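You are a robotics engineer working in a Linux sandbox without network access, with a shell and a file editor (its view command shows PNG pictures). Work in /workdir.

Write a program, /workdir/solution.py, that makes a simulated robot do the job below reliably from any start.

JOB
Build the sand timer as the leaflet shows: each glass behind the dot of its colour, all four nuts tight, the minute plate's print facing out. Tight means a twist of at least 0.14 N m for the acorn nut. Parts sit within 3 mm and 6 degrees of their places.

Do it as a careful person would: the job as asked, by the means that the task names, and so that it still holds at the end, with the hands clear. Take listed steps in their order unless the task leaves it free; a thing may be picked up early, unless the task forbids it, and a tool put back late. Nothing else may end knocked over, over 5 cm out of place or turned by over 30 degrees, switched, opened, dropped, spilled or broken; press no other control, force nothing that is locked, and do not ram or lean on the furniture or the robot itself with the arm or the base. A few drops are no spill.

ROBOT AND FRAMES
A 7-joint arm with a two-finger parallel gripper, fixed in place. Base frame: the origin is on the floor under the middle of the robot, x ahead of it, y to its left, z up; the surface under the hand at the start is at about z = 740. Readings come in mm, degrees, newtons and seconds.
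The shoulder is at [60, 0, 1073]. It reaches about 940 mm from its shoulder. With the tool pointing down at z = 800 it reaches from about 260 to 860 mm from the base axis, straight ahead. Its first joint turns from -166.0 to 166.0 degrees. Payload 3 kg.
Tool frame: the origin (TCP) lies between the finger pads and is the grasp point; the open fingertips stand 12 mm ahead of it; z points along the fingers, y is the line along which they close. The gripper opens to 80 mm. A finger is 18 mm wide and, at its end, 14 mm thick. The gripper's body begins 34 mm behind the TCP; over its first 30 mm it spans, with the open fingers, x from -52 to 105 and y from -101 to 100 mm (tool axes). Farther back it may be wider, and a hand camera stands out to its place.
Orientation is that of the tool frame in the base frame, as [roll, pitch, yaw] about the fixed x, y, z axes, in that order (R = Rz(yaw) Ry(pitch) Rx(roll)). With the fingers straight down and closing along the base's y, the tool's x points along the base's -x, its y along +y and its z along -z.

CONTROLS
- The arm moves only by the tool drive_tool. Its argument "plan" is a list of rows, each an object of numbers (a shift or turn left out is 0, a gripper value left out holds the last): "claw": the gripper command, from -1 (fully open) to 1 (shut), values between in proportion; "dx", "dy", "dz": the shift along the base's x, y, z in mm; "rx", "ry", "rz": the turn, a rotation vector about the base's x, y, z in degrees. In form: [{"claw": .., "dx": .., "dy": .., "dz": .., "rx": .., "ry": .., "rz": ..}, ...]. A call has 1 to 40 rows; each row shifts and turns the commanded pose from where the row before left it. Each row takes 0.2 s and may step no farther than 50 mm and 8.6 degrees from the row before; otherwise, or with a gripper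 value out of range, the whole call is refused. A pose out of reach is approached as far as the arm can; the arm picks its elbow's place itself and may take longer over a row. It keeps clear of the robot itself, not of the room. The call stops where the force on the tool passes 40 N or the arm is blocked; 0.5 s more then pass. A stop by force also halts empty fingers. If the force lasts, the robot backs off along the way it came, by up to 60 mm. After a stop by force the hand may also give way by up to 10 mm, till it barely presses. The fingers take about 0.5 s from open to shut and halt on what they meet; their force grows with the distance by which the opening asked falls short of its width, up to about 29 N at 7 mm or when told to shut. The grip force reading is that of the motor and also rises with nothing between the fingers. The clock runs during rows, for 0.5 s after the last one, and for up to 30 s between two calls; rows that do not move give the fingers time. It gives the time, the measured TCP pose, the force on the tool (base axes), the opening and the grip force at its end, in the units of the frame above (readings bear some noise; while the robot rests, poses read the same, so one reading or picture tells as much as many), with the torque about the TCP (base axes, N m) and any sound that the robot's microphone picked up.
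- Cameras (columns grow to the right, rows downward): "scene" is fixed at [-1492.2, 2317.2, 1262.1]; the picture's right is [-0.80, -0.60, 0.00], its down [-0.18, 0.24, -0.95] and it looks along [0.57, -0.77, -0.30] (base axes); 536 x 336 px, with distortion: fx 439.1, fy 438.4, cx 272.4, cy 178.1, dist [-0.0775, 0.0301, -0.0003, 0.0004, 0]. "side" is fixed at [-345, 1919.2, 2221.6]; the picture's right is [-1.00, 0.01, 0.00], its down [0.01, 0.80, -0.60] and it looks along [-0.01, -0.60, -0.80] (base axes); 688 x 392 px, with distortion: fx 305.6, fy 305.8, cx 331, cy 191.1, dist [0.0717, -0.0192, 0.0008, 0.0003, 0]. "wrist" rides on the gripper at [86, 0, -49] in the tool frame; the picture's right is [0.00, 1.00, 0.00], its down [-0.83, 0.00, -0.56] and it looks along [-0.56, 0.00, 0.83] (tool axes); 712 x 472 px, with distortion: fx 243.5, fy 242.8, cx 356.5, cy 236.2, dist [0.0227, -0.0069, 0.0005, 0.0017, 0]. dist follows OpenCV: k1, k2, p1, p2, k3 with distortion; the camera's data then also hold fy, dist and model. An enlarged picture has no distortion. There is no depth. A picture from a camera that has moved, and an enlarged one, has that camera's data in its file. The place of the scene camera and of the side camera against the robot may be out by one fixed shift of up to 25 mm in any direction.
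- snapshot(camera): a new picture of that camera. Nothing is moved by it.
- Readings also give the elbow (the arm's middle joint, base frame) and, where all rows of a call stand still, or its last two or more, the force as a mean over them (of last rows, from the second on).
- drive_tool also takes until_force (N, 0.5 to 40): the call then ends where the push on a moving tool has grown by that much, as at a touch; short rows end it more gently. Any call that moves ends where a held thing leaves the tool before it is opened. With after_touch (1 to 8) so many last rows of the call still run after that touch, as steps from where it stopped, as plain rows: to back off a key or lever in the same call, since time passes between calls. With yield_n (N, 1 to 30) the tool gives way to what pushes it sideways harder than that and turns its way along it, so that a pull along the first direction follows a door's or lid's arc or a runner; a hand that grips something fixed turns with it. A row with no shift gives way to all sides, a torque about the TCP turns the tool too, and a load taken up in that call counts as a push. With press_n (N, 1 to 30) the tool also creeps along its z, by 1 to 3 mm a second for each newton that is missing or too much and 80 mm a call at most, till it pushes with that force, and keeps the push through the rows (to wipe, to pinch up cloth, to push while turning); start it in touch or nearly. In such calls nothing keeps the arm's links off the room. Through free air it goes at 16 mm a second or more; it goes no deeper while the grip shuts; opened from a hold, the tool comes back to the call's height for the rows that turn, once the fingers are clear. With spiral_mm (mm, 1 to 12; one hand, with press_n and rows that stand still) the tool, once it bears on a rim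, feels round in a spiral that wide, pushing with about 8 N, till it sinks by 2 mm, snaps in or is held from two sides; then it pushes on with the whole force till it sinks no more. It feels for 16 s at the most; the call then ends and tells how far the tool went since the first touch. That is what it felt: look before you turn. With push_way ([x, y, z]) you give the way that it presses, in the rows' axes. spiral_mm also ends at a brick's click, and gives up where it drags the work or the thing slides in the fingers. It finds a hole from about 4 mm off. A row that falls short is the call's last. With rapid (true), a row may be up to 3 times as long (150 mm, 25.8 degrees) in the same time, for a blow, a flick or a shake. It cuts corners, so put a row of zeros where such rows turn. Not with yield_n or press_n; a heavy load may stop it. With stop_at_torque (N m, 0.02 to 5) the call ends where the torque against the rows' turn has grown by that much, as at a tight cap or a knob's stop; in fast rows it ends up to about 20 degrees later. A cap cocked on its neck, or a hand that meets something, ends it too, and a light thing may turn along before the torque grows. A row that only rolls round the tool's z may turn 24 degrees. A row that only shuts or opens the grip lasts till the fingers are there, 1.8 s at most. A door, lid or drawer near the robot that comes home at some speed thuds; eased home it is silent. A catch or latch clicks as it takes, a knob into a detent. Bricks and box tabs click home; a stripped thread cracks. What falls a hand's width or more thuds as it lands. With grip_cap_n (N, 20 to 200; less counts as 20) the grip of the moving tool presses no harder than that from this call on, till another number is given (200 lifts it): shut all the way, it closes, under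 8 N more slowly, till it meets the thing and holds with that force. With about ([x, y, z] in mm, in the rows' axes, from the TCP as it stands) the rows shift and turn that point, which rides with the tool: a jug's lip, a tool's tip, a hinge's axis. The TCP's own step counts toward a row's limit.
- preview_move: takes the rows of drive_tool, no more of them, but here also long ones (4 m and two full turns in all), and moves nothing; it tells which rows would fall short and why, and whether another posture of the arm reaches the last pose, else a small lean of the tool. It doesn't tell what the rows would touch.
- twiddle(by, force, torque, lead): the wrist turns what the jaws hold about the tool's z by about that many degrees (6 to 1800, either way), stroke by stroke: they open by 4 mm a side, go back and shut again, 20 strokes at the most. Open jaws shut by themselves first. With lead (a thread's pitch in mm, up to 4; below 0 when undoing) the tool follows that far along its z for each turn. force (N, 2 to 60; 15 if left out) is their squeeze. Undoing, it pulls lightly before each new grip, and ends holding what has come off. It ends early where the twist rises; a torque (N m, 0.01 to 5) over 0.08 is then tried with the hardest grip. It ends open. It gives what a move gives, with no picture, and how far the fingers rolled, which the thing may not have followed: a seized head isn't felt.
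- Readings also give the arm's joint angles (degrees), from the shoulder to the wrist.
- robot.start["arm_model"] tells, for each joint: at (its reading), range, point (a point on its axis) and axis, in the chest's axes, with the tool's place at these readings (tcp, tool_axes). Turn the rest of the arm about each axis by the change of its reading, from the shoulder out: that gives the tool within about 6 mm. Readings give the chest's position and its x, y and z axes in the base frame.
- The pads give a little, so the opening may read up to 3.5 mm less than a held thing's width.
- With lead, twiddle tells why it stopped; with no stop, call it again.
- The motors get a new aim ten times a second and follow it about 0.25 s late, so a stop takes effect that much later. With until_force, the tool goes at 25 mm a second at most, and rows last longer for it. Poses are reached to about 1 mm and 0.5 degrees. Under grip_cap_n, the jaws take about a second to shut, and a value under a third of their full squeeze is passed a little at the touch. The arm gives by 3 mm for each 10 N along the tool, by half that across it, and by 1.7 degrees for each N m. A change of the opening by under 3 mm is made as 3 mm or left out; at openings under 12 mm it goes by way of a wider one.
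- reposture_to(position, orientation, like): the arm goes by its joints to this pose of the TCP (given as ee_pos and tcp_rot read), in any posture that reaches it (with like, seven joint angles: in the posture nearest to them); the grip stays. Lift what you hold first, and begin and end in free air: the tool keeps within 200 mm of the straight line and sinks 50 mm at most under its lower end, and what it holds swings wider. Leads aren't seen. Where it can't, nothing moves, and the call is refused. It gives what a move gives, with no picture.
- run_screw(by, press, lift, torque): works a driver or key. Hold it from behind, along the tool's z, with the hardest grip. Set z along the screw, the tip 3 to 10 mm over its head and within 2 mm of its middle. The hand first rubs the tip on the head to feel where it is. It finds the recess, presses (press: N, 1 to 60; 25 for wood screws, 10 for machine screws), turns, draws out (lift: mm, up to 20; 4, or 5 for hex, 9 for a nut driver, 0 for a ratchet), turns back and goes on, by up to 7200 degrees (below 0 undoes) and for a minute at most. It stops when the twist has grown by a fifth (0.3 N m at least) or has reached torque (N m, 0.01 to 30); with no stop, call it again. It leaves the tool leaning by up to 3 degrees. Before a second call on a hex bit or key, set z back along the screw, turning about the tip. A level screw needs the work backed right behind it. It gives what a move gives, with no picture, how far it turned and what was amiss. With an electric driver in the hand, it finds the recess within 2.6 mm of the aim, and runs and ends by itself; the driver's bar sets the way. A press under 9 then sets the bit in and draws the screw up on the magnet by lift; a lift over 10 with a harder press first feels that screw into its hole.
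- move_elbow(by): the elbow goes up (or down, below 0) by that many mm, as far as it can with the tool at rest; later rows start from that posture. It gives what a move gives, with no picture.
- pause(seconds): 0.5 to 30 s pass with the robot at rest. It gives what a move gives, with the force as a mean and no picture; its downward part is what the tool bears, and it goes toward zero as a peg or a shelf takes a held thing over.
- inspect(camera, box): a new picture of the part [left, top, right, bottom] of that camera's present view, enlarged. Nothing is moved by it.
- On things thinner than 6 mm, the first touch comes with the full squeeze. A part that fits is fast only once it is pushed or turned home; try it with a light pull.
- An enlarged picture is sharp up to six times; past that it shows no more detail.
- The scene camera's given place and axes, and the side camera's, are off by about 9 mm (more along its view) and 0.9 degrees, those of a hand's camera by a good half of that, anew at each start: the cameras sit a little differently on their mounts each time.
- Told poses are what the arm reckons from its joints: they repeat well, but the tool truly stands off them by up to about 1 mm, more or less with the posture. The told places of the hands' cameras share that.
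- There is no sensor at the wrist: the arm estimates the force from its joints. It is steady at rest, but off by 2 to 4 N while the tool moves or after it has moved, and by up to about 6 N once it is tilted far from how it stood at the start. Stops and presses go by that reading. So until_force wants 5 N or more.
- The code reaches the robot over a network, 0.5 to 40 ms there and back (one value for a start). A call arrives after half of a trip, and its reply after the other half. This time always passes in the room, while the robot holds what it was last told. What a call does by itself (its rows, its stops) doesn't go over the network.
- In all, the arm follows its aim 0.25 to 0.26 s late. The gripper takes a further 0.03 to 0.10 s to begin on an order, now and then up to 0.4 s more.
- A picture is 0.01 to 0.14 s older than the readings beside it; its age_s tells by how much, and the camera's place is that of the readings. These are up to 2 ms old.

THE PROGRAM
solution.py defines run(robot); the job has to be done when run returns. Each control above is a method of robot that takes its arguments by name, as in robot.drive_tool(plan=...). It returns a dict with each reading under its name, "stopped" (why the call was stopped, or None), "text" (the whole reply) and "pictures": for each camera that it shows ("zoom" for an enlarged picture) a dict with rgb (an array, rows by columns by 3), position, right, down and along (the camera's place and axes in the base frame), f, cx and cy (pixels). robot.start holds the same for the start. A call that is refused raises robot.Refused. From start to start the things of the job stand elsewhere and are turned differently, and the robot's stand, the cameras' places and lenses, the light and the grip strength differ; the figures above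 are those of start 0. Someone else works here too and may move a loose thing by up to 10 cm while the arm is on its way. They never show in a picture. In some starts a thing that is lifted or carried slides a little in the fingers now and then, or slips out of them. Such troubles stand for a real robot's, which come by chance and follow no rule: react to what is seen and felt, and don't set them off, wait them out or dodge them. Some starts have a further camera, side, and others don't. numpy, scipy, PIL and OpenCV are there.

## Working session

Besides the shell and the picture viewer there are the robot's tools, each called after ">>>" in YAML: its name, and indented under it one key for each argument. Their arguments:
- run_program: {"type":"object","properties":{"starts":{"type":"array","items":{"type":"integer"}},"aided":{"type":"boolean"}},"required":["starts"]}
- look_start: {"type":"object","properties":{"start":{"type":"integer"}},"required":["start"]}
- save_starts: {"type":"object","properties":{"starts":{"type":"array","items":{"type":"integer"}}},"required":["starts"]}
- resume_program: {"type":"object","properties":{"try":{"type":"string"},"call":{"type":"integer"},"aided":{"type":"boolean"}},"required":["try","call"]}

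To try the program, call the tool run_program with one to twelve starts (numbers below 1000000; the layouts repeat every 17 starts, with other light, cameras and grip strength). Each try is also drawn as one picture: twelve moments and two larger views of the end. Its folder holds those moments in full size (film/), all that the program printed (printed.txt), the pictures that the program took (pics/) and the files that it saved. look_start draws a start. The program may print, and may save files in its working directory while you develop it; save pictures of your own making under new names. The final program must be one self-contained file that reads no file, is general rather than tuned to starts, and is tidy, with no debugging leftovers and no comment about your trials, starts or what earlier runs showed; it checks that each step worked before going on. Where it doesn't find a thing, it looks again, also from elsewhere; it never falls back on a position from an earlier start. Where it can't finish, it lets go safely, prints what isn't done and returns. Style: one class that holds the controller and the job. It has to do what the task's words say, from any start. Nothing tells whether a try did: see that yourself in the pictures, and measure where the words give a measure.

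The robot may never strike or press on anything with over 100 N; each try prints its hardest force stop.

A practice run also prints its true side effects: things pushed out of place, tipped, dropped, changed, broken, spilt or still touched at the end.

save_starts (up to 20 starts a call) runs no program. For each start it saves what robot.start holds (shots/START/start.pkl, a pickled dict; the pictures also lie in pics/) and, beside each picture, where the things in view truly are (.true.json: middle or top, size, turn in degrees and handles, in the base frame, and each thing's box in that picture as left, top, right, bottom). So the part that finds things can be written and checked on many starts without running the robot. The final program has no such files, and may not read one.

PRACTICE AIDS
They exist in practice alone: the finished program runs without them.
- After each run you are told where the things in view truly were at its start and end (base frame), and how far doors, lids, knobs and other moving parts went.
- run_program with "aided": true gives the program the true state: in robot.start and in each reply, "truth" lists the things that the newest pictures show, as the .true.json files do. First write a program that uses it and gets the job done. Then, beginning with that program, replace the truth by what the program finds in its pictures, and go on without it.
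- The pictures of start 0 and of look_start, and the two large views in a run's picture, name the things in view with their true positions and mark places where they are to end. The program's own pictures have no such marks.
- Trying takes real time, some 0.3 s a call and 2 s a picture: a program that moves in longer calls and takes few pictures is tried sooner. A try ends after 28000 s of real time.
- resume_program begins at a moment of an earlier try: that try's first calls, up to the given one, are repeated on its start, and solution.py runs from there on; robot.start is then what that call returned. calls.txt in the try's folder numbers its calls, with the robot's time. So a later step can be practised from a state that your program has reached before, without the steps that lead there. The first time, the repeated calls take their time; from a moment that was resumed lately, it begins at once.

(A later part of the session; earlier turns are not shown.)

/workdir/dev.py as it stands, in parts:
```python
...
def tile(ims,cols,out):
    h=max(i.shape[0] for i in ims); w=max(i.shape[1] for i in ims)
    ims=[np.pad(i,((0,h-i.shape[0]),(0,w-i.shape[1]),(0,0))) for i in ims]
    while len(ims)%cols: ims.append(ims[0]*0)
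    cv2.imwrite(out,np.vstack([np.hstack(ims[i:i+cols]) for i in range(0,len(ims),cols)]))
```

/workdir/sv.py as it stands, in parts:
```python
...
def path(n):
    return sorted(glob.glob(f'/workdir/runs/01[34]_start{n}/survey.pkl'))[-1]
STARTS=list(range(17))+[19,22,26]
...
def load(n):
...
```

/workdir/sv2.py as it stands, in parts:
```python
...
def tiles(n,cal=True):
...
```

```bash
cd /workdir && cat src/f_scene.py
```

```text
# ---------------------------------------------------------------- finding things

# The kit's colours as polygons over log(red / green) and log(blue / green), each less that of the table.
TINTS = {
    "table": [(-0.15, -0.15), (0.06, -0.15), (0.06, 0.09), (-0.15, 0.09)],
    "steel": [(0.08, 0.03), (0.28, 0.03), (0.26, 0.3), (0, 0.3), (0, 0.12), (0.08, 0.1)],
    "ivory": [(0.1, -0.12), (0.29, -0.12), (0.29, 0.02), (0.1, 0.02)],
    "wood": [(0.3, -0.06), (0.4, -0.05), (0.56, -0.35), (0.62, -0.55), (0.47, -0.55), (0.3, -0.35)],
    "walnut": [(0.29, 0.2), (0.3, 0.05), (0.41, -0.05), (0.57, -0.35), (0.72, -0.4), (0.68, -0.1), (0.42, 0.2)],
    "yellow": [(0, -2), (0.8, -2), (0.62, -0.6), (0.46, -0.55), (0.29, -0.35), (0.15, -0.25), (0, -0.3)],
    "red": [(0.72, -0.2), (2, -0.2), (2, 0.5), (0.55, 0.5), (0.6, 0.1)],
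    "blue": [(-0.5, 0.36), (0.35, 0.36), (0.35, 2), (-0.5, 2)],
}
PALETTE = np.zeros((256, 256), np.uint8)
for number, polygon in enumerate(TINTS.values(), 1):
    cv2.fillPoly(PALETTE, [np.round(np.array(polygon) * 64 + 128).astype(np.int32)], number)
COLOURS = {"seat": ("wood",), "cap": ("steel",), "nut": ("yellow",), "spindle": ("wood",), "glass": ("blue", "yellow", "red")}
COUNTS = {"seat": 3, "glass": 3, "cap": 3, "spindle": 4, "top": 1, "nut": 4, "plate": 1}
SANDS = ("blue", "yellow", "red")
CELL, CELLS = 3.0, (560, 760)
MAP = np.array([[CELL, 0, -500], [0, CELL, -1140], [0, 0, 1]])


def tint(rgb):
    level = np.log(cv2.GaussianBlur(rgb.astype(np.float32), (0, 0), 0.8) + 6)
    return level[..., ::2] - level[..., 1:2]


def table_tint(rgb):
    """The table's tint in a picture that shows mostly table."""
    tints = tint(rgb).reshape(-1, 2)[::7]
    middle = np.median(tints[tints[:, 0] <= np.percentile(tints[:, 0], 40)], axis=0)
    return np.median(tints[(np.abs(tints - middle) < 0.08).all(1)], axis=0)


def coloured(view, *colours):
    """The mask of a view's pixels that have one of some colours."""
    if not hasattr(view, "colours"):
        index = np.clip((tint(view.rgb) - view.table) * 64 + 128.5, 0, 255).astype(np.uint8)
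        view.colours = PALETTE[index[..., 1], index[..., 0]] * ~view.hidden
    return np.isin(np.arange(256), [1 + list(TINTS).index(colour) for colour in colours])[view.colours]


def flatten(view, mask, height):
    """A view's mask as it falls on the map of a level plane, from 0 to 1."""
    plane = (inverse(view.pose) @ shift(z=height))[:3, [0, 1, 3]] @ MAP
    lens = np.array([[view.focal, 0, view.centre[0]], [0, view.focal, view.centre[1]], [0, 0, 1]])
    return cv2.warpPerspective(mask.astype(np.float32), lens @ plane, CELLS, flags=cv2.INTER_LINEAR | cv2.WARP_INVERSE_MAP)


def votes(views, height, *colours):
    """For each cell of the map at a height, the share of the views of it that show one of some colours."""
    seen = sum(flatten(view, ~view.hidden, height) for view in views)
    return sum(flatten(view, coloured(view, *colours), height) for view in views) / np.maximum(seen, 1.5)


def seen_through(views, height):
    """The cells of the map at a height through which some view shows the bare table."""
    masks = (cv2.erode(coloured(view, "table").astype(np.uint8), np.ones((3, 3))) for view in views)
    return sum(flatten(view, mask, height) for view, mask in zip(views, masks)) > 0.8


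def cell_points(cells):
    return cells * CELL + MAP[:2, 2]


def cells_within(points):
    """The cells of the map inside the convex hull of some points."""
    hull = cv2.convexHull(np.round((points[:, :2] - MAP[:2, 2]) / CELL).astype(np.int32))
    return cv2.fillConvexPoly(np.zeros(CELLS[::-1], np.uint8), hull, 1) > 0


def oblong(cells):
    """The smallest oblong round some cells: its pose, with x along it, its length and its width."""
    middle, (length, width), angle = cv2.minAreaRect(cell_points(cells).astype(np.float32))
    return shift(*middle) @ turn(z=angle + 90 * (width > length)), max(length, width) + CELL, min(length, width) + CELL


def patches(mask):
    """For each patch of a mask: its pixels, as rows of column and row."""
    count, labels, boxes, _ = cv2.connectedComponentsWithStats(mask.astype(np.uint8))
    return [np.argwhere(labels[y:y + h, x:x + w] == label)[:, ::-1] + [x, y]
            for label, (x, y, w, h, area) in enumerate(boxes) if label and area > 3]


def find_base(views, table):
    """The base's pose, found by its row of three dots, and the dots' colours from -x to +x."""
    best = 0.3, None, None
    for view in views:
        dots = []
        for colour in SANDS:
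            for patch in patches(coloured(view, colour)):
                points = cast(view, patch, table + DECK)
                if all(5 < side < 22 for side in cv2.minAreaRect(points[:, :2].astype(np.float32))[1]):
                    dots.append((colour, points.mean(0)))
        for row in permutations(dots, 3):
            colours, (first, middle, last) = zip(*row)
            if len(set(colours)) == 3 and abs(np.linalg.norm(last - first) - 92) < 7 \
                    and np.linalg.norm(first + last - 2 * middle) < 6:
                pose = shift(*middle) @ turn(z=heading(last - first)) @ shift(0, -DOT_Y, -DECK)
                near = crop([view], pose[:3, 3], 130)
                pose = refine(near, base_edges, pose, 2 * np.eye(6), (4, 2, 1))
                score = match(near, base_edges, pose, 1.0) - match(near, base_edges, pose @ shift(0, 2 * DOT_Y) @ turn(z=180), 1.0) / 2
                if score > best[0]:
                    best = score, shift(*apply(pose, [0, 0, DECK])[:2], table) @ turn(z=heading(pose[:3, 0])), colours
    return best[1:]


def calibrate(views, base):
    """From views of the base: the correction to the camera's told pose, the base's pose and the misfit in mm."""
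    pairs = []
    for view in views:
        guesses = search([view], bare_base_edges, base, grid_shifts(24, 2), 3)[0], find_base([view], base[2, 3])[0]
        poses = [refine([view], bare_base_edges, guess, 3 * np.eye(6), (4, 3, 2, 1, 0.6, 0.4))
                 for guess in guesses if guess is not None]
        pose = max(poses, key=lambda pose: match([view], bare_base_edges, pose))
        points, pixels, normals = snap(view, bare_base_edges, pose, 0.5)
        if match([view], bare_base_edges, pose) > 0.8 and len(points) > 250:
            pairs.append((view, apply(inverse(pose), points), pixels, normals))

    def unpack(x):
        return shift(*x[:3]) @ turn(*x[3:6]), nudge(base, np.r_[x[6:9], 0, 0, x[9]])

    def errors(x):
        correction, pose = unpack(x)
        rows = [x[:10] / [20, 20, 20, 2, 2, 2, 50, 50, 0.25, 10], x[10:] / np.tile([0.2] * 3 + [0.04] * 3, len(pairs))]
        for (view, points, pixels, normals), play in zip(pairs, x[10:].reshape(-1, 6)):
            camera = SimpleNamespace(pose=nudge(view.pose @ correction, play), focal=view.focal, centre=view.centre)
            seen, depth = project(camera, apply(pose, points))
            rows.append(((seen - pixels) * normals).sum(1) * depth / view.focal * 3)
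        return np.concatenate(rows)

    if len(pairs) < 3:
        return np.eye(4), base, np.inf
    rough = least_squares(errors, np.zeros(10 + 6 * len(pairs)), max_nfev=8)
    fit = least_squares(errors, rough.x, loss="soft_l1", max_nfev=12)
    print(len(pairs),end=' ');return *unpack(fit.x), np.abs(fit.x[10:].reshape(-1, 6)[:, :3]).max()


def find_table(bare):
    """The corners of the table's top, counter-clockwise, from the cells seen bare."""
    pose, length, width = oblong(max(patches(cv2.morphologyEx(bare.astype(np.uint8), cv2.MORPH_OPEN, np.ones((5, 5)))), key=len))
    return apply(pose, np.array([(1, 1, 0), (-1, 1, 0), (-1, -1, 0), (1, -1, 0)]) * [length / 2, width / 2, 0])


def find_leaflet(views, table, covered):
    """The leaflet's pose, at the middle of its foot with y leading back, from the cells that it covers."""
    paper = covered & (votes(views, table, "steel", "ivory") > 0.5)
    sheets = patches(cv2.morphologyEx(paper.astype(np.uint8), cv2.MORPH_OPEN, np.ones((4, 4))))
    if not sheets:
        return None
    hull = cv2.convexHull(cell_points(max(sheets, key=len)).astype(np.float32))
    hull = cv2.approxPolyDP(hull, 8, True)[:, 0]
    sides = [shift(*(a + b) / 2, table) @ turn(z=heading(b - a)) for a, b in zip(hull, np.roll(hull, -1, 0))]
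    poses = []
    for side in sides:
        if side[:2, 1] @ unit(side[:2, 3]) > 0.7:
            near = crop(views, side[:3, 3] + [0, 0, 20], 260, 4)
            shifts = grid_shifts(1, 1 / 20, side[:3, :2].T * [[100], [20]])
            pose = shift(*shifts[match_shifts(near, leaflet_edges, side, shifts, 5).argmax()]) @ side
            pose = refine(near, leaflet_edges, pose, LEVEL * 5, (10, 6, 3, 2))
            poses.append((match(near, leaflet_edges, pose, 3), pose))
    score, pose = max(poses, key=lambda entry: entry[0], default=(0, None))
    return pose if score > 0.5 else None


def middle_of(part):
    return apply(part.pose, [0, 0, HEIGHTS[part.kind] / 2])


def search(views, edges, pose, shifts, slack):
    """The best of some shifts of a pose, and its match."""
    scores = match_shifts(views, edges, pose, shifts, slack)
    return shift(*shifts[scores.argmax()]) @ pose, scores.max()


def overlap(views, kind, pose):
    """How well a turned part's silhouette agrees with what is not bare table in the views, from 0 to 1."""
    rings = [apply(pose, circle_edge(0, 0, z, max(r, 0.1), 4)[:, :3]) for r, z in PROFILES[kind]]
    both = either = 0
    for view in views:
        shape = SimpleNamespace(**{**vars(view), "hidden": np.zeros_like(view.hidden)})
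        hide(shape, map(np.vstack, zip(rings, rings[1:])))
        scale = view.focal / project(view, pose[:3, 3])[1]
        around = cv2.distanceTransform((~shape.hidden).astype(np.uint8), cv2.DIST_L2, 3) < 7 * scale
        seen = np.where(shape.hidden, ~coloured(view, "table"), coloured(view, *COLOURS[kind])) & around & ~view.hidden
        both += (seen & shape.hidden).sum() / scale
        either += ((seen | shape.hidden) & ~view.hidden).sum() / scale
    return both / max(either, 1)


def locate(views, kind, place, reach, floors, only_upright=False):
    """A turned part that rests within reach of a place, on a floor at one of some heights, with its score."""
    height, edges = HEIGHTS[kind], EDGES[kind]
    near = crop(views, np.r_[place[:2], floors[0] + height / 2], height / 2 + reach + 8)
    shifts = np.vstack([grid_shifts(reach, 1.5) + [0, 0, floor - floors[0]] for floor in floors])
    standing = shift(*place[:2], floors[0])

    def settle(pose, freedom):
        pose = refine(near, edges, pose, freedom)
        score = match(near, edges, pose, 0.5)
        return SimpleNamespace(kind=kind, pose=pose, score=(score + overlap(near, kind, pose)) / 2 if height < 50 else score)

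    upright = settle(search(near, edges, standing, shifts, 1.5)[0], LEVEL[:2])
    if upright.score > 0.88 or only_upright or not near:
        return upright
    rests = [standing @ turn(z=a) @ shift(z=RADII[kind]) @ turn(y=90) @ shift(z=-height / 2) for a in range(0, 360, 20)]
    rests = [search(near, edges, pose, shifts, 1.5) for pose in rests + [standing @ shift(z=height) @ turn(x=180)]]
    rests.sort(key=lambda entry: -entry[1] - overlap(near, kind, entry[0]))
    return max([upright] + [settle(pose, LEVEL * [[1], [1], [5]]) for pose, _ in rests[:3]], key=lambda part: part.score)


def peaks(scores, least, spacing, most):
    """The places of the highest cells of a map."""
    scores, found = scores.copy(), []
    while len(found) < most and scores.max() > least:
        cell = np.unravel_index(scores.argmax(), scores.shape)[::-1]
        found.append(cell_points(np.array(cell)))
        cv2.circle(scores, tuple(map(int, cell)), int(spacing / CELL), 0, -1)
    return found


def spots(scores, radius):
    """How much each cell of a map stands out as the middle of a round spot."""
    inner, outer = (int(2 * r / CELL) | 1 for r in (0.7 * radius, radius + 7))
    ring = cv2.circle(np.zeros((outer + 2, outer + 2), np.float32), (outer // 2 + 1,) * 2, outer // 2, 1)
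    return cv2.blur(scores, (inner, inner)) - cv2.filter2D(scores, -1, ring / ring.sum())


def distinct(parts, count):
    kept = []
    for part in sorted(parts, key=lambda part: -part.score):
        if all(np.linalg.norm(middle_of(part) - middle_of(other)) > 18 for other in kept):
            kept.append(part)
    return kept[:count]


def find_parts(views, table, area):
    """The loose turned parts within an area of the map."""
    parts = []
    solid = area & ~seen_through(views, table + 28)
    for colour in SANDS:
        seeds = peaks(spots(votes(views, table + 28, colour), 15) * solid, 0.25, 20, 3)
        found = distinct([locate(views, "glass", seed, 15, [table, table + 6], True) for seed in seeds], 3)
        print(colour, [round(p.score, 2) for p in found], end=' ')
        for glass in found[:1]:
            glass.colour = colour
            parts.append(glass)
    solid = area & ~seen_through(views, table + 90)
    wood = np.minimum(votes(views, table + 60, "wood"), votes(views, table + 92, "wood"))
    seeds = peaks(cv2.blur(wood, (3, 3)) * solid, 0.45, 20, 40)
    found = distinct([locate(views, "spindle", seed, 15, [table + 8], True) for seed in seeds], 6)
    print('sp', len(seeds), [round(p.score, 2) for p in found], end=' ')
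    parts += found[:4]
    solid = area & ~seen_through(views, table + 12)
    for kind in ("seat", "cap", "nut"):
        seeds = peaks(spots(votes(views, table + 12, *COLOURS[kind]), RADII[kind]) * solid, 0.3, 20, COUNTS[kind] + 3)
        found = distinct([locate(views, kind, seed, 8, [table]) for seed in seeds], 9)
        print(kind, [round(p.score, 2) for p in found], end=' ')
        parts += found[:COUNTS[kind]]
    return parts
```

```bash
cd /workdir && cat dev.py sv.py sv2.py t9.py exp_common.py exp12.py
```

```text
import pickle,glob,numpy as np,cv2
def load_src(*names):
    g={}
    src=''.join(open(f).read() for f in sorted(glob.glob('/workdir/src/*.py')) if not names or f.split('/')[-1][0] in names)
    open('/workdir/v/_all.py','w').write(src)
    exec(compile(src,'/workdir/v/_all.py','exec'),g); return g
def told(pic):
    T=np.eye(4); M=np.c_[pic['right'],pic['down'],pic['along']]; u,_,v=np.linalg.svd(M); T[:3,:3]=u@v; T[:3,3]=pic['position']; return T
from types import SimpleNamespace
def mkview(pic,M=np.eye(4)):
    T=told(pic)
    return SimpleNamespace(rgb=pic['rgb'],focal=pic['f'],centre=np.array([pic['cx'],pic['cy']]),told=T,pose=T@M,hidden=np.zeros(pic['rgb'].shape[:2],bool))
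def overlay(g,view,edges,pose,s=1,im=None,col=(0,255,255)):
    if im is None: im=cv2.resize(view.rgb[...,::-1].copy(),None,fx=s,fy=s,interpolation=cv2.INTER_CUBIC)
    P,px,n=g['outline'](view,edges,pose)
    if len(px):
        d=g['edge_distance'](view,px,n)
        for p,e in zip(px,d):
            cv2.circle(im,tuple(np.round(((p+.5)*s-.5)*16).astype(int)),16 if s>=1 else 8,col if e<=1.5 else (255,0,255),-1,cv2.LINE_AA,4)
    return im
def tile(ims,cols,out):
    h=max(i.shape[0] for i in ims); w=max(i.shape[1] for i in ims)
    ims=[np.pad(i,((0,h-i.shape[0]),(0,w-i.shape[1]),(0,0))) for i in ims]
    while len(ims)%cols: ims.append(ims[0]*0)
    cv2.imwrite(out,np.vstack([np.hstack(ims[i:i+cols]) for i in range(0,len(ims),cols)]))
import pickle,glob,numpy as np,cv2
from dev import *
def path(n):
    return sorted(glob.glob(f'/workdir/runs/01[34]_start{n}/survey.pkl'))[-1]
STARTS=list(range(17))+[19,22,26]
def stitch(pics):
    f=max(p['f'] for p in pics)
    lo=np.min([[-p['cx']*f/p['f'],-p['cy']*f/p['f']] for p in pics],0)
    hi=np.max([[(p['rgb'].shape[1]-1-p['cx'])*f/p['f'],(p['rgb'].shape[0]-1-p['cy'])*f/p['f']] for p in pics],0)
    size=tuple(int(v)+1 for v in hi-lo); out=np.zeros(size[::-1]+(3,),np.uint8)
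    for p in pics:
        s=f/p['f']; A=np.array([[s,0,-p['cx']*s-lo[0]],[0,s,-p['cy']*s-lo[1]]])
        cv2.warpAffine(p['rgb'],A,size,out,cv2.INTER_LINEAR,cv2.BORDER_TRANSPARENT)
    return out,f,-lo
def load(n):
    d=pickle.load(open(path(n),'rb')); views=[]
    for v in d['views']:
        for p in v['pics']: p['rgb']=cv2.imdecode(p['rgb'],1)
        rgb,f,c=stitch(v['pics']); T=told(v['pics'][0])
        views.append(SimpleNamespace(name=v['name'],rgb=rgb,focal=f,centre=c,pose=T,told=T,tool=v['tool'],gap=v['gap'],hidden=np.zeros(rgb.shape[:2],bool),pics=v['pics']))
    th=[]
    for t in d['truth']+d['start']['truth']:
        if not any(t['name']==u['name'] and np.hypot(*np.subtract(t['centre'][:2],u['centre'][:2]))<8 for u in th): th.append(t)
    return d,views,th
if __name__=='__main__':
    for n in STARTS:
        d,views,th=load(n)
        print(n,[v.name[0] for v in views],views[3].rgb.shape,[p['f'] for p in views[3].pics][:2])
        for t in th:
            if t['name'] not in('cork seat','steel cap','spindle') and 'glass' not in t['name']: print('   ',t['name'],t['centre'],t['yaw'],t['size'])
from sv import *
g=load_src(); globals().update({k:v for k,v in g.items() if k[0]!='_'})
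import time,os,sys
def tiles(n,cal=True):
    d=pickle.load(open(path(n),'rb')); out=[]; ref=None
    M,W=pickle.load(open(f'v/cal_{n}.pkl','rb')) if cal else (np.eye(4),None)
    for v in d['views']:
        for p in v['pics']: p['rgb']=cv2.imdecode(p['rgb'],1)
        if ref is None: ref=table_tint(p['rgb'])
        rgb,f,c=stitch(v['pics']); T=told(p)
        w=SimpleNamespace(rgb=np.nan_to_num(rgb).round().astype(np.uint8),hidden=np.isnan(rgb[...,0]),focal=f,centre=c,told=T,pose=T@M,name=v['name'],table=ref,tool=v['tool'],gap=v['gap']); hide_hand(w,v['tool'],v['gap'],1.5 if cal else 6); out.append(w)
    th=[]
    for t in d['truth']+d['start']['truth']:
        if not any(t['name']==u['name'] and np.hypot(*np.subtract(t['centre'][:2],u['centre'][:2]))<8 for u in th): th.append(t)
    return d,out,th,W
from sv2 import *
np.set_printoptions(legacy='1.25')
KN={'cork seat':'seat','steel cap':'cap','acorn nut':'nut','spindle':'spindle'}
ims=[]
for n in map(int,sys.argv[1:]) if sys.argv[1:] else STARTS:
    d,V,th,W=tiles(n); V=[v for v in V if v.name in('near','far')]; t=time.time(); z=W[2,3]
    bare=seen_through(V,z); T=find_table(bare); inside=cells_within(T); L=find_leaflet(V,z,inside&~bare)
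    area=cv2.erode(inside.astype(np.uint8),np.ones((15,15)))>0; area&=~cells_within(apply(L,corners((-215,215),(-3,300),(0,))))&~cells_within(apply(W,np.c_[BASE_OUTLINE,0*BASE_OUTLINE[:,0]]))
    print(n,end=' '); P=find_parts(V,z,area); print('%.1fs'%(time.time()-t))
    for t in th:
        k=KN.get(t['name'],'glass' if 'glass' in t['name'] else None)
        if k:
            e=min(np.linalg.norm(middle_of(p)-t['centre']) for p in P if p.kind==k)
            if e>2.5: print('    OFF',t['name'],t['centre'],round(e,1))
    for p in P:
        if p.kind=='nut':
            v=crop(V,middle_of(p),22,1)[0]; s=110/max(v.rgb.shape[:2]); im=overlay(g,v,EDGES['nut'],p.pose,s); cv2.putText(im,'%d %.0f %.2f'%(n,p.pose[2,2],p.score),(2,10),0,.4,(255,255,255)); ims.append(im)
tile(ims,16,'v/a.png')
import pickle,time
W=shift(589.52,-66.96,740)@turn(z=169.15)
class B:
    def __init__(s,robot):
        s.r=robot; s.last=robot.start; s.aim=s.T; s.shots=[]
        s.start=pickle.load(open('/workdir/shots/0/start.pkl','rb')) if 'arm_model' not in robot.start else robot.start
        s.arm=read_arm(s.start)
    @property
    def T(s):
        T=shift(*s.last['ee_pos']); T[:3,:3]=Rotation.from_euler('xyz',s.last['tcp_rot'],degrees=True).as_matrix(); return T
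    def show(s,tag=''):
        l=s.last; print(tag,'t',l['time'],'inW',np.round(apply(inverse(W),l['ee_pos']),1),'err',np.round(difference(s.aim,s.T),1),'F',l['ft_force'],'M',l['moment'],'gap',l['finger_gap'],l['grasp_force'],(l['stopped'] or '')[:40],[x for x in l['text'].split('\n') if x.split(':')[0] not in ('time','ee_pos','tcp_rot','ft_force','moment','finger_gap','grasp_force','joint angles','elbow','chest position','chest axes','mean force') and not x.startswith(('joints allow','stopped in','stops so'))])
    def go(s,T,gap=None,step=45,still=0,tag=None,**kw):
        d=difference(s.aim,T)
        n=int(max(1,np.ceil(np.linalg.norm(d[:3])/step),np.ceil(np.linalg.norm(d[3:])/8)))
        row=dict(zip(['dx','dy','dz','rx','ry','rz'],[float(v) for v in d/n]))
        if gap is not None: row['claw']=1-gap/40
        s.last=s.r.drive_tool(plan=[row]*n+[{'dx':0}]*still,**kw)
        s.aim=T
        if tag or s.last['stopped']: s.show(tag or 'STOP')
        if s.last['stopped']: s.aim=s.T
    def fly(s,T):
        q,ok=postures(s.arm,[T]); assert ok[0],q
        s.last=s.r.reposture_to(position=T[:3,3].tolist(),orientation=Rotation.from_matrix(T[:3,:3]).as_euler('xyz',degrees=True).tolist(),like=q[0].tolist()); s.aim=T
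        if s.last['stopped']: s.show('FLY')
    def grip(s,gap,tag='grip',**kw):
        s.last=s.r.drive_tool(plan=[{'claw':1-gap/40}],**kw); tag and s.show(tag)
    def zoom(s,P,h,name,asp=1.5):
        c=s.T@shift(86,0,-49); c[:3,:3]=c[:3,:3]@np.array([[0,1,0],[-.827,0,-.562],[-.562,0,.827]]).T
        u,v=project(SimpleNamespace(pose=c,focal=243.5,centre=np.array([356.5,236.2])),np.array(P,float))[0]; H,W=472,712
        u=np.clip(u,asp*h,W-asp*h); v=np.clip(v,h,H-h)
        r=s.r.inspect(camera='wrist',box=[int(u-asp*h),int(v-h),int(u+asp*h),int(v+h)])
        s.shots.append(dict(name=name,pic=r['pictures']['zoom'],T=s.T,gap=s.last['finger_gap'])); pickle.dump(s.shots,open('shots.pkl','wb'))
    def pick(s,G,gap,name,up=70,lift=None,**kw):
        hi=shift(z=max(940-G[2,3],up))@G
        s.fly(hi); s.go(shift(z=30)@G,gap=gap); s.go(G,step=15,still=1,tag='at'); s.grip(0,**kw); s.zoom(G[:3,3]-[0,0,10],70,name+'_grip'); s.go(shift(z=25)@G,step=12); s.go(hi if lift is None else shift(z=lift)@G,still=1,tag='lifted'); s.zoom(s.T[:3,3]-[0,0,10],70,name+'_held')
    def trial(s,G,offs,above,tag,press=2,force=6):
        for o in offs:
            H=nudge(G,np.r_[W[:3,:3]@o,0,0,0])
            s.go(shift(z=above)@H,still=1); e=difference(s.T,s.aim)
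            s.go(shift(z=-press)@H,step=1.5,until_force=force,tag='%s %s pre-err %s'%(tag,o,np.round(e,1)))
            s.go(shift(z=above)@H,step=10)
def tilted(x,y,z,yaw,tilt):
    # tilt>0: box low (hand leans to the box side); yaw = heading of tool x
    return shift(x,y,z)@turn(z=yaw+180)@DOWN@turn(y=tilt)
def put(b,P,gap,name,above=25,hi=130,press=4,out=70,force=6):
    b.fly(shift(z=hi)@P); b.go(shift(z=above)@P,still=1); b.go(shift(z=above-8)@P,step=3,still=1,tag=name+' over')
    b.go(shift(z=-press)@P,step=1.5,until_force=force,tag=name+' down')
    if gap: b.grip(gap); b.go(shift(z=out)@P); b.zoom(P[:3,3]-[0,0,15],80,name+'_in')
import pickle
def box(xs,ys,zs): return np.array(list(product(xs,ys,zs)),float)
def hand_solids(gap):
    s=[box((-21,21),(-103,103),(-36,-48))]
    for side in (-1,1):
        f=[box((-9.3,9.3),(0,14.5),(12.3,-5.5)),np.r_[box((-10,10),(6,16),(-5,)),box((-11,11),(10,28),(-30,)),box((-11,11),(0,28),(-40,))]]
        s+=[(p+[0,gap/2,0])*[1,side,1] for p in f]
    return s
def pointing(x,y,z,yaw,tilt=0): return shift(x,y,z)@turn(z=yaw+180)@DOWN@turn(y=tilt)
def told_pose(p):
    T=shift(*p['position']); T[:3,:3]=Rotation.from_matrix(np.c_[p['right'],p['down'],p['along']]).as_matrix(); return T
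class S:
    def __init__(s,r):
        s.r=r; s.read(r.start); s.aim=s.tool; s.arm=read_arm(r.start); s.p=r.start['pictures']['wrist']; s.mount=inverse(s.tool)@told_pose(s.p); s.data=dict(start={k:v for k,v in r.start.items() if k!='pictures'},views=[],mount=s.mount,truth=[])
    def read(s,l):
        s.l=l; s.tool=shift(*l['ee_pos']); s.tool[:3,:3]=Rotation.from_euler('xyz',l['tcp_rot'],degrees=True).as_matrix()
        if l['stopped']: print(l['stopped'])
    def fly(s,T):
        q,ok=postures(s.arm,[T])
        if not ok[0]: return False
        s.r.reposture_to(position=T[:3,3].tolist(),orientation=Rotation.from_matrix(T[:3,:3]).as_euler('xyz',degrees=True).tolist(),like=q[0].tolist()); s.read(s.r.pause(seconds=.5)); return True
    def shot(s,name,boxes):
        pics=[s.r.inspect(camera='wrist',box=[int(v) for v in b])['pictures']['zoom'] for b in boxes]
        for p in pics: p['rgb']=cv2.imencode('.png',p['rgb'])[1]
        s.data['views'].append(dict(name=name,pics=pics,tool=s.tool,gap=s.l['finger_gap']))
    def pano(s,name):
        s.shot(name,[(x,y,x+360,y+240) for x in (0,352) for y in (0,232)])
        s.data['truth']+=s.r.snapshot(camera='wrist').get('truth',[])
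def run(robot):
    s=S(robot); s.read(robot.drive_tool(plan=[{'claw':1}]))
    T=s.tool; full=[(0,0,712,472)]
    s.shot('start',full)
    th={t['name']:t for t in robot.start['truth']}
    p=T[:3,3].copy(); h=heading(p); p[2]=1060
    for d in (-55,55):
        if s.fly(pointing(*p,h+180+d)): s.shot('around',full)
    turned=42 if abs(h-55)<3 and T[0,3]<300 else 0
    for a in (-30,0,30):
        if s.fly(turn(z=turned+a)@pointing(420,0,1050,180)): s.pano('near')
    for a in (27,0,-24):
        if s.fly(turn(z=turned+a)@pointing(660,0,1000,0,30)): s.pano('far')
    b=[t for t in s.data['truth'] if t['name']=='timer base'][0]; W=shift(*b['centre'][:2],740)@turn(z=b['yaw'])@shift(0,12,0); c=W[:3,3]; h=heading(c)
    for yaw,tilt,z,back in ((0,25,1000,0),(75,10,940,20),(180,0,990,70),(250,15,950,10)):
        T=shift(*c[:2],z)@pointing(0,0,0,h+yaw,tilt)@shift(back,0,0)
        if s.fly(T):
            v=SimpleNamespace(pose=s.tool@s.mount,focal=243.5,centre=np.array([356.5,236.2])); px=project(v,apply(W,box((-110,110),(-75,50),(22,))))[0]
            lo,hi=px.min(0),px.max(0); m=(lo+hi)/2; half=min(236,max((hi-lo)/[1.5,1])/2)*np.array([1.5,1]); m=np.clip(m,half,[712,472]-half)
            s.shot('base',[(*(m-half),*(m+half))])
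    pickle.dump(s.data,open('survey.pkl','wb'))
```

View /workdir/start0/pics/000_wrist.png

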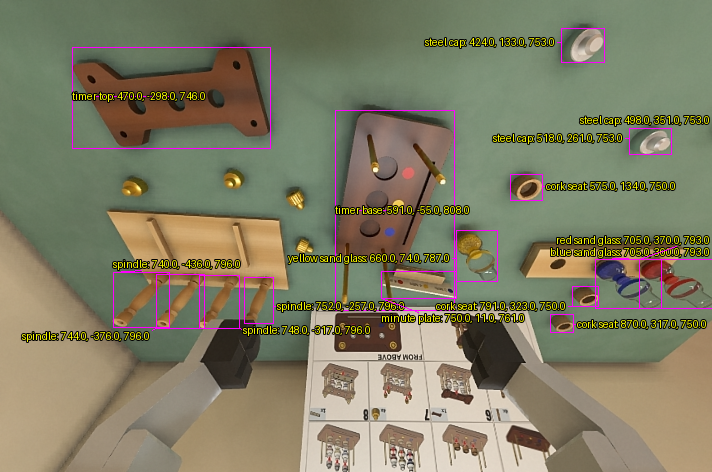

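```bash
cd /workdir && cat > t12.py <<'EOF'
from sv2 import *
import sys
n=int(sys.argv[1])
d,V,th,W=tiles(n)
print([(v.name,v.rgb.shape,round(v.focal)) for v in V])
for t in th: print(t)
ims=[cv2.resize(v.rgb[...,::-1],(712,472),interpolation=cv2.INTER_AREA) for v in V if v.name in('near','far')]
tile(ims,3,'v/a.png')
EOF
python t12.py 3; ls runs
```

```text
[('start', (475, 712, 3), 244), ('around', (475, 712, 3), 244), ('around', (475, 712, 3), 244), ('near', (947, 1420, 3), 486), ('near', (947, 1420, 3), 486), ('near', (947, 1420, 3), 486), ('far', (947, 1420, 3), 486), ('far', (947, 1420, 3), 486), ('far', (947, 1420, 3), 486), ('base', (475, 712, 3), 625), ('base', (475, 712, 3), 785), ('base', (475, 712, 3), 643), ('base', (475, 712, 3), 802)]
{'name': 'timer base', 'centre': [519.0, 35.0, 808.0], 'size': [210.0, 116.0, 137.0], 'yaw': -15.0, 'tilt': 0, 'foot_top_z': [740.0, 877.0]}
{'name': 'cork seat', 'centre': [634.0, 387.0, 750.0], 'size': [30.0, 30.0, 20.0], 'yaw': 111.0, 'tilt': 0, 'foot_top_z': [740.0, 760.0]}
{'name': 'blue sand glass', 'centre': [752.0, 327.0, 793.0], 'size': [34.0, 34.0, 95.0], 'yaw': 88.0, 'tilt': 0, 'foot_top_z': [746.0, 841.0]}
{'name': 'steel cap', 'centre': [567.0, 282.0, 753.0], 'size': [27.0, 27.0, 27.0], 'yaw': 61.0, 'tilt': 0, 'foot_top_z': [740.0, 767.0]}
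{'name': 'cork seat', 'centre': [442.0, 184.0, 750.0], 'size': [30.0, 30.0, 20.0], 'yaw': 61.0, 'tilt': 0, 'foot_top_z': [740.0, 760.0]}
{'name': 'yellow sand glass', 'centre': [750.0, 257.0, 793.0], 'size': [34.0, 34.0, 95.0], 'yaw': 88.0, 'tilt': 0, 'foot_top_z': [746.0, 841.0]}
{'name': 'steel cap', 'centre': [507.0, 404.0, 753.0], 'size': [27.0, 27.0, 27.0], 'yaw': 117.0, 'tilt': 0, 'foot_top_z': [740.0, 767.0]}
{'name': 'cork seat', 'centre': [512.0, 263.0, 750.0], 'size': [30.0, 30.0, 20.0], 'yaw': 122.0, 'tilt': 0, 'foot_top_z': [740.0, 760.0]}
{'name': 'red sand glass', 'centre': [754.0, 397.0, 793.0], 'size': [34.0, 34.0, 95.0], 'yaw': 88.0, 'tilt': 0, 'foot_top_z': [746.0, 841.0]}
{'name': 'steel cap', 'centre': [628.0, 194.0, 753.0], 'size': [27.0, 27.0, 27.0], 'yaw': -142.0, 'tilt': 0, 'foot_top_z': [740.0, 767.0]}
{'name': 'spindle', 'centre': [791.0, -101.0, 796.0], 'size': [18.0, 17.0, 96.0], 'yaw': 90.0, 'tilt': 0, 'foot_top_z': [748.0, 844.0]}
{'name': 'spindle', 'centre': [791.0, -161.0, 796.0], 'size': [18.0, 17.0, 96.0], 'yaw': 90.0, 'tilt': 0, 'foot_top_z': [748.0, 844.0]}
{'name': 'spindle', 'centre': [790.0, -221.0, 796.0], 'size': [18.0, 17.0, 96.0], 'yaw': 90.0, 'tilt': 0, 'foot_top_z': [748.0, 844.0]}
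{'name': 'spindle', 'centre': [790.0, -281.0, 796.0], 'size': [18.0, 17.0, 96.0], 'yaw': 90.0, 'tilt': 0, 'foot_top_z': [748.0, 844.0]}
{'name': 'timer top', 'centre': [713.0, -191.0, 764.0], 'size': [188.0, 84.0, 12.0], 'yaw': -90.0, 'tilt': 0, 'foot_top_z': [758.0, 770.0]}
{'name': 'minute plate', 'centre': [759.0, 82.0, 761.0], 'size': [130.0, 3.0, 32.0], 'yaw': -103.0, 'tilt': 0, 'foot_top_z': [745.0, 777.0]}
002_start0
003_start0
004_start0
005_start0
006_start0
007_start0
009_start0
009_start17
009_start34
009_start51
010_start0
011_start0
012_start0
013_start0
013_start1
013_start10
013_start11
013_start2
013_start3
013_start4
013_start5
013_start6
013_start7
013_start8
013_start9
014_start12
014_start13
014_start14
014_start15
014_start16
014_start19
014_start22
014_start26
```

View /workdir/v/a.png

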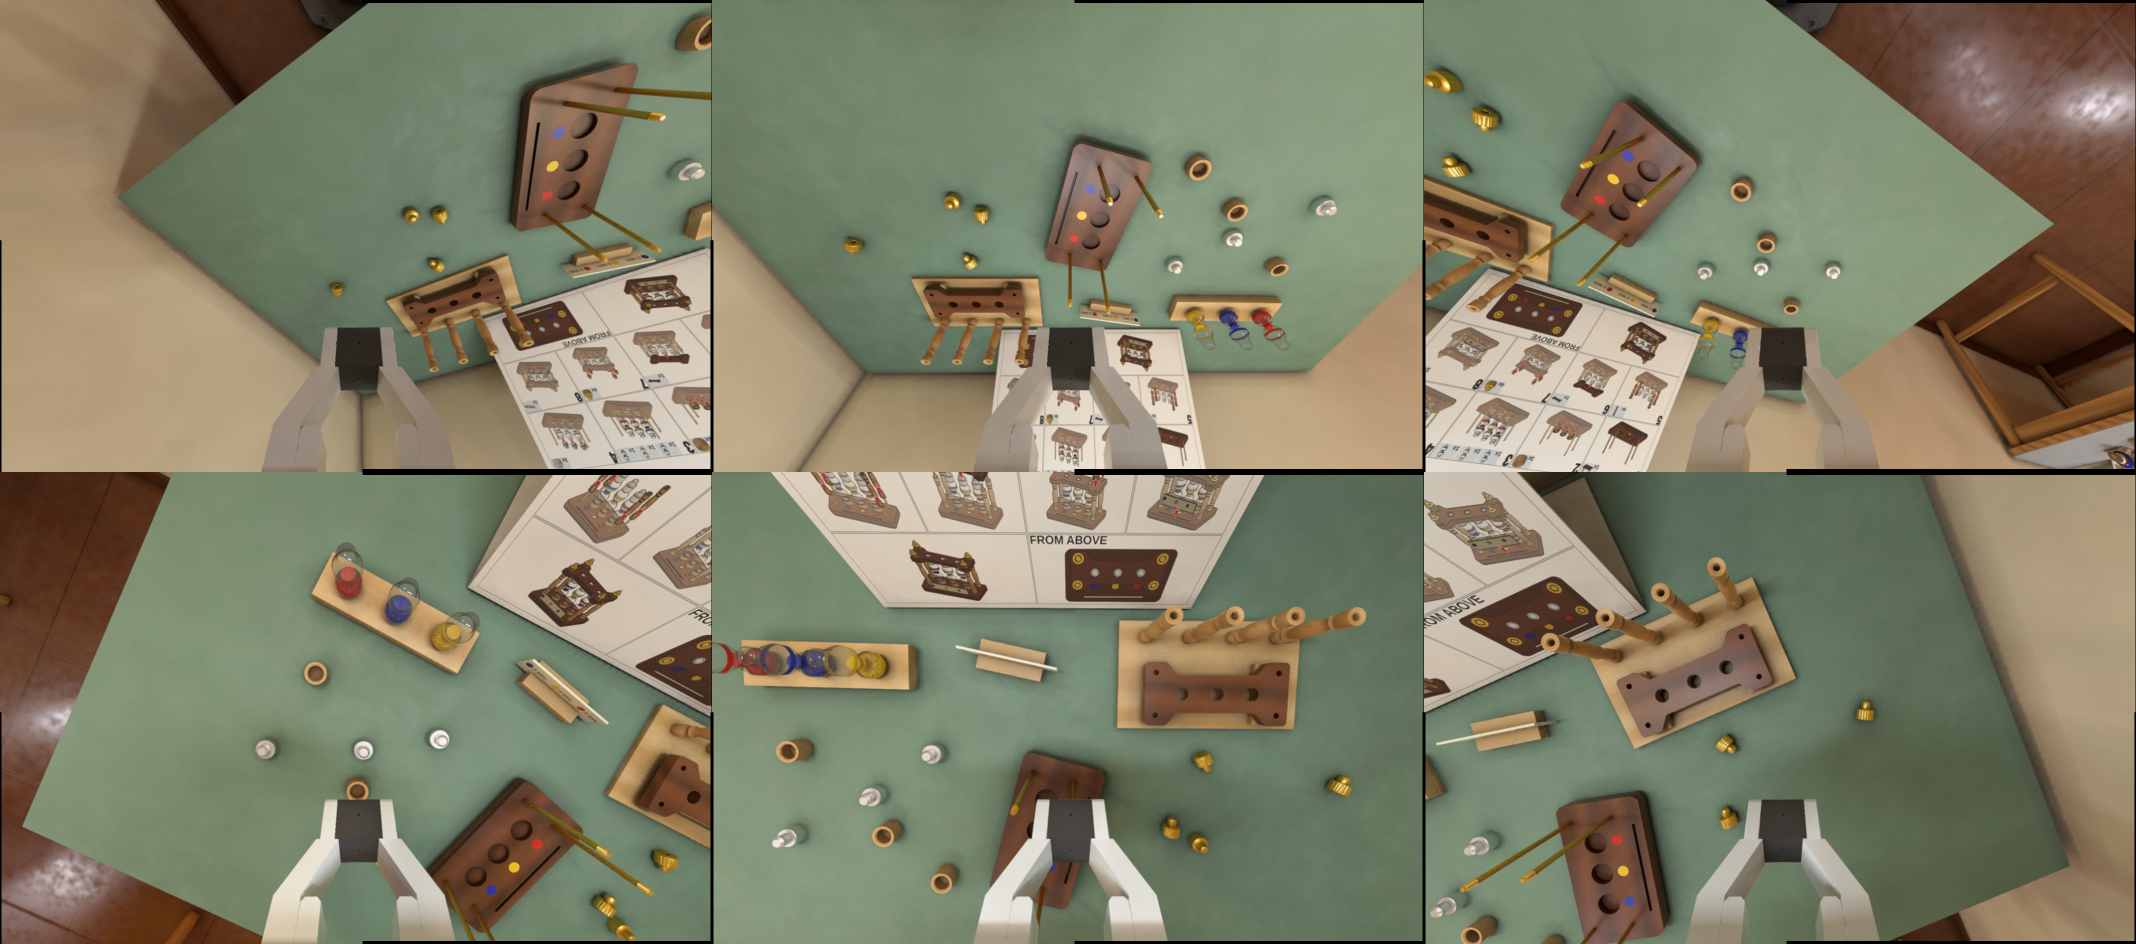

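```bash
cd /workdir && cat > t13.py <<'EOF'
import pickle,glob,numpy as np
from sv import path,STARTS
for n in range(17):
    d=pickle.load(open(path(n),'rb'))
    th=[]
    for t in d['truth']+d['start']['truth']:
        if not any(t['name']==u['name'] and np.hypot(*np.subtract(t['centre'][:2],u['centre'][:2]))<8 for u in th): th.append(t)
    print(n,'start',np.round(d['start']['ee_pos']),'chest',np.round(d['start']['chest position']),np.round(d['start']['chest axes'][0],2))
    s={}
    for t in th: s.setdefault(t['name'].replace('timer ','').replace(' sand glass',''),[]).append('(%d,%d,%d;%d%s)'%(*t['centre'][:2],t['foot_top_z'][0]-740,t['yaw'],' T%d'%t['tilt'] if t['tilt'] else '') if t['name'] in('timer base','timer top','minute plate') else '(%d,%d%s)'%(*t['centre'][:2],'' if t['foot_top_z'][0]==740 else '+%d'%(t['foot_top_z'][0]-740)))
    print('   ',' '.join(k[:6]+''.join(v) for k,v in sorted(s.items())))
EOF
python t13.py
```

```text
0 start [ 522.  -93. 1020.] chest [   0.   -0. 1073.] [1. 0. 0.]
    acorn (594,-179)(678,-178) base(591,-55,0;169) blue(705,300+6) cork s(575,134)(870,317)(791,323) minute(750,11,5;-104) red(705,370+6) spindl(752,-257+8)(748,-317+8)(744,-376+8)(740,-436+8) steel (424,133)(518,261)(498,351) top(470,-298,0;94) yellow(660,74)
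1 start [ 403.  270. 1082.] chest [   0.   -0. 1073.] [1. 0. 0.]
    base(646,38,0;-99) blue(687,285+6) cork s(446,65)(458,445)(501,258) minute(763,71,5;-86) red(705,352+6) spindl(747,-237+8)(744,-297+8)(740,-356+8)(737,-416+8) steel (534,192)(698,462)(826,343) top(650,-353,18;90) yellow(668,217+6)
2 start [ 357. -111. 1067.] chest [  -0.    0. 1073.] [1. 0. 0.]
    acorn (577,-154)(581,-196)(580,-295)(453,-366) base(656,33,0;73) blue(687,297+6) cork s(516,80)(417,95)(537,353) holder(687,297) minute(780,50,5;-90) red(774,476) spindl(781,-175+8)(770,-234+8)(758,-292+8)(747,-351+8) steel (821,290)(439,318)(818,406) top(473,-163,0;79) yellow(681,227+6)
3 start [ 367.  318. 1037.] chest [  -0.   -0. 1073.] [1. 0. 0.]
    base(519,35,0;-15) blue(752,327+6) cork s(634,387)(442,184)(512,263) minute(759,82,5;-103) red(754,397+6) spindl(791,-101+8)(791,-161+8)(790,-221+8)(790,-281+8) steel (567,282)(507,404)(628,194) top(713,-191,18;-90) yellow(750,257+6)
4 start [ 230.  336. 1043.] chest [  -0.   -0. 1073.] [1. 0. 0.]
    acorn (565,-81) base(596,95,0;-90) blue(725,271+6) cork s(580,275)(598,514)(471,112) minute(742,38,5;-67) red(830,437) spindl(758,-162+8)(748,-221+8)(738,-280+8)(728,-339+8) steel (689,461)(610,330)(402,216) top(639,-255,18;96) yellow(735,201+6)
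5 start [ 394.  283. 1042.] chest [  -0.   -0. 1073.] [1. 0. 0.]
    base(587,99,0;159) blue(634,455+6) cork s(728,553)(751,294)(775,468) minute(760,120,5;-85) red(646,524+6) spindl(804,-136+8)(809,-196+8)(813,-256+8)(818,-316+8) steel (526,394)(581,278)(477,333) top(467,-255,0;-76) yellow(673,234)
6 start [ 392.  -64. 1066.] chest [  -0.    0. 1073.] [1. 0. 0.]
    acorn (537,19) base(656,7,0;104) blue(654,347+6) cork s(758,175)(522,325)(536,176) minute(780,50,5;-90) red(746,412) spindl(754,-180+8)(761,-239+8)(768,-299+8)(775,-358+8) steel (659,195)(495,101)(422,252) top(687,-278,18;-83) yellow(659,277+6)
7 start [ 382.  410. 1040.] chest [   0.    0. 1073.] [1. 0. 0.]
    base(620,135,0;94) blue(838,410+6) cork s(546,363)(491,128)(562,437) minute(805,148,5;-91) red(813,476+6) spindl(807,-106+8)(806,-166+8)(804,-226+8)(803,-286+8) steel (671,534)(709,438)(621,287) top(713,-189,18;84) yellow(764,262)
8 start [ 472.  -71. 1078.] chest [  -0.   -0. 1073.] [1. 0. 0.]
    acorn (504,-208)(495,-273)(502,-358) base(605,2,0;-81) blue(783,325+6) cork s(613,169)(759,51)(452,-68) minute(747,-60,5;-86) red(600,486) spindl(719,-221+8)(737,-278+8)(756,-335+8)(775,-392+8) steel (710,162)(496,342)(399,317) top(702,-418,0;-72 T9) yellow(783,255+6)
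9 start [ 400. -146. 1026.] chest [  -0.   -0. 1073.] [1. 0. 0.]
    acorn (512,-128)(519,-237) base(656,-17,0;-95) blue(731,256+6) cork s(603,155)(523,-18)(518,230) holder(731,256) minute(764,-69,5;-96) red(691,314+6) spindl(751,-224+8)(756,-283+8)(761,-343+8)(766,-403+8) steel (440,118)(504,129)(479,282) top(681,-320,18;-85) yellow(771,198+6)
10 start [ 422.  239. 1066.] chest [  -0.    0. 1073.] [1. 0. 0.]
    acorn (437,-117)(551,-186)(565,-291) base(648,-29,0;-86) blue(670,300+6) cork s(742,196)(452,240)(545,403) minute(757,43,5;-85) red(810,334) spindl(774,-231+8)(764,-291+8)(755,-350+8)(745,-409+8) steel (679,135)(511,-50)(579,274) top(465,-372,0;-77) yellow(671,230+6)
11 start [ 517.   46. 1003.] chest [  -0.   -0. 1073.] [1. 0. 0.]
    acorn (597,-3)(511,-138)(417,-250) base(429,37,0;-11) blue(700,301+6) cork s(715,74)(595,120)(589,368) minute(785,101,5;-89) red(705,371+6) spindl(780,-150+8)(776,-210+8)(772,-270+8)(768,-330+8) steel (458,146)(396,148)(878,344) top(697,-235,18;-94) yellow(694,231+6)
12 start [438.   0. 992.] chest [   0.   -0. 1073.] [1. 0. 0.]
    base(610,-90,0;-88) blue(592,187+6) cork s(672,270)(500,428)(727,164) minute(746,-86,5;-83) red(778,395) spindl(765,-300+8)(759,-360+8)(752,-419+8)(746,-479+8) steel (435,264)(712,24)(497,-152) top(678,-381,18;-96) yellow(589,117+6)
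13 start [ 373. -296. 1045.] chest [  -0.    0. 1073.] [1. 0. 0.]
    base(644,-8,0;57) blue(737,319+6) cork s(418,291)(867,354)(531,156) minute(839,59,5;-88) red(736,389+6) spindl(825,-223+8)(812,-282+8)(799,-340+8)(786,-399+8) steel (597,218)(667,376)(777,155) top(730,-294,18;-102) yellow(738,249+6)
14 start [ 455.  -64. 1020.] chest [  -0.   -0. 1073.] [1. 0. 0.]
    base(627,82,0;74) blue(696,379+6) cork s(583,319)(492,377)(759,162) minute(766,60,5;-73) red(667,443+6) spindl(732,-190+8)(734,-249+8)(736,-309+8)(737,-369+8) steel (463,521)(819,364)(432,123) top(483,-228,0;89) yellow(724,315+6)
15 start [ 292.  421. 1015.] chest [   0.   -0. 1073.] [1. 0. 0.]
    acorn (407,336)(509,218) base(458,531,0;-50) blue(257,758+6) cork s(30,669)(469,678)(394,423) minute(540,614,5;-63) red(198,795+6) spindl(668,491+8)(714,452+8)(759,413+8)(805,374+8) steel (346,461)(103,692)(338,627) top(699,308,7;-41 T6) yellow(317,722+6)
16 start [ 414.  115. 1004.] chest [  -0.    0. 1073.] [1. 0. 0.]
    base(448,133,0;-57) blue(696,292+6) cork s(656,41)(855,368)(682,479) minute(787,7,5;-86) red(701,362+6) spindl(759,-201+8)(767,-260+8)(774,-320+8)(781,-379+8) steel (551,364)(599,45)(528,448) top(649,-51,0;176) yellow(692,222+6)
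```

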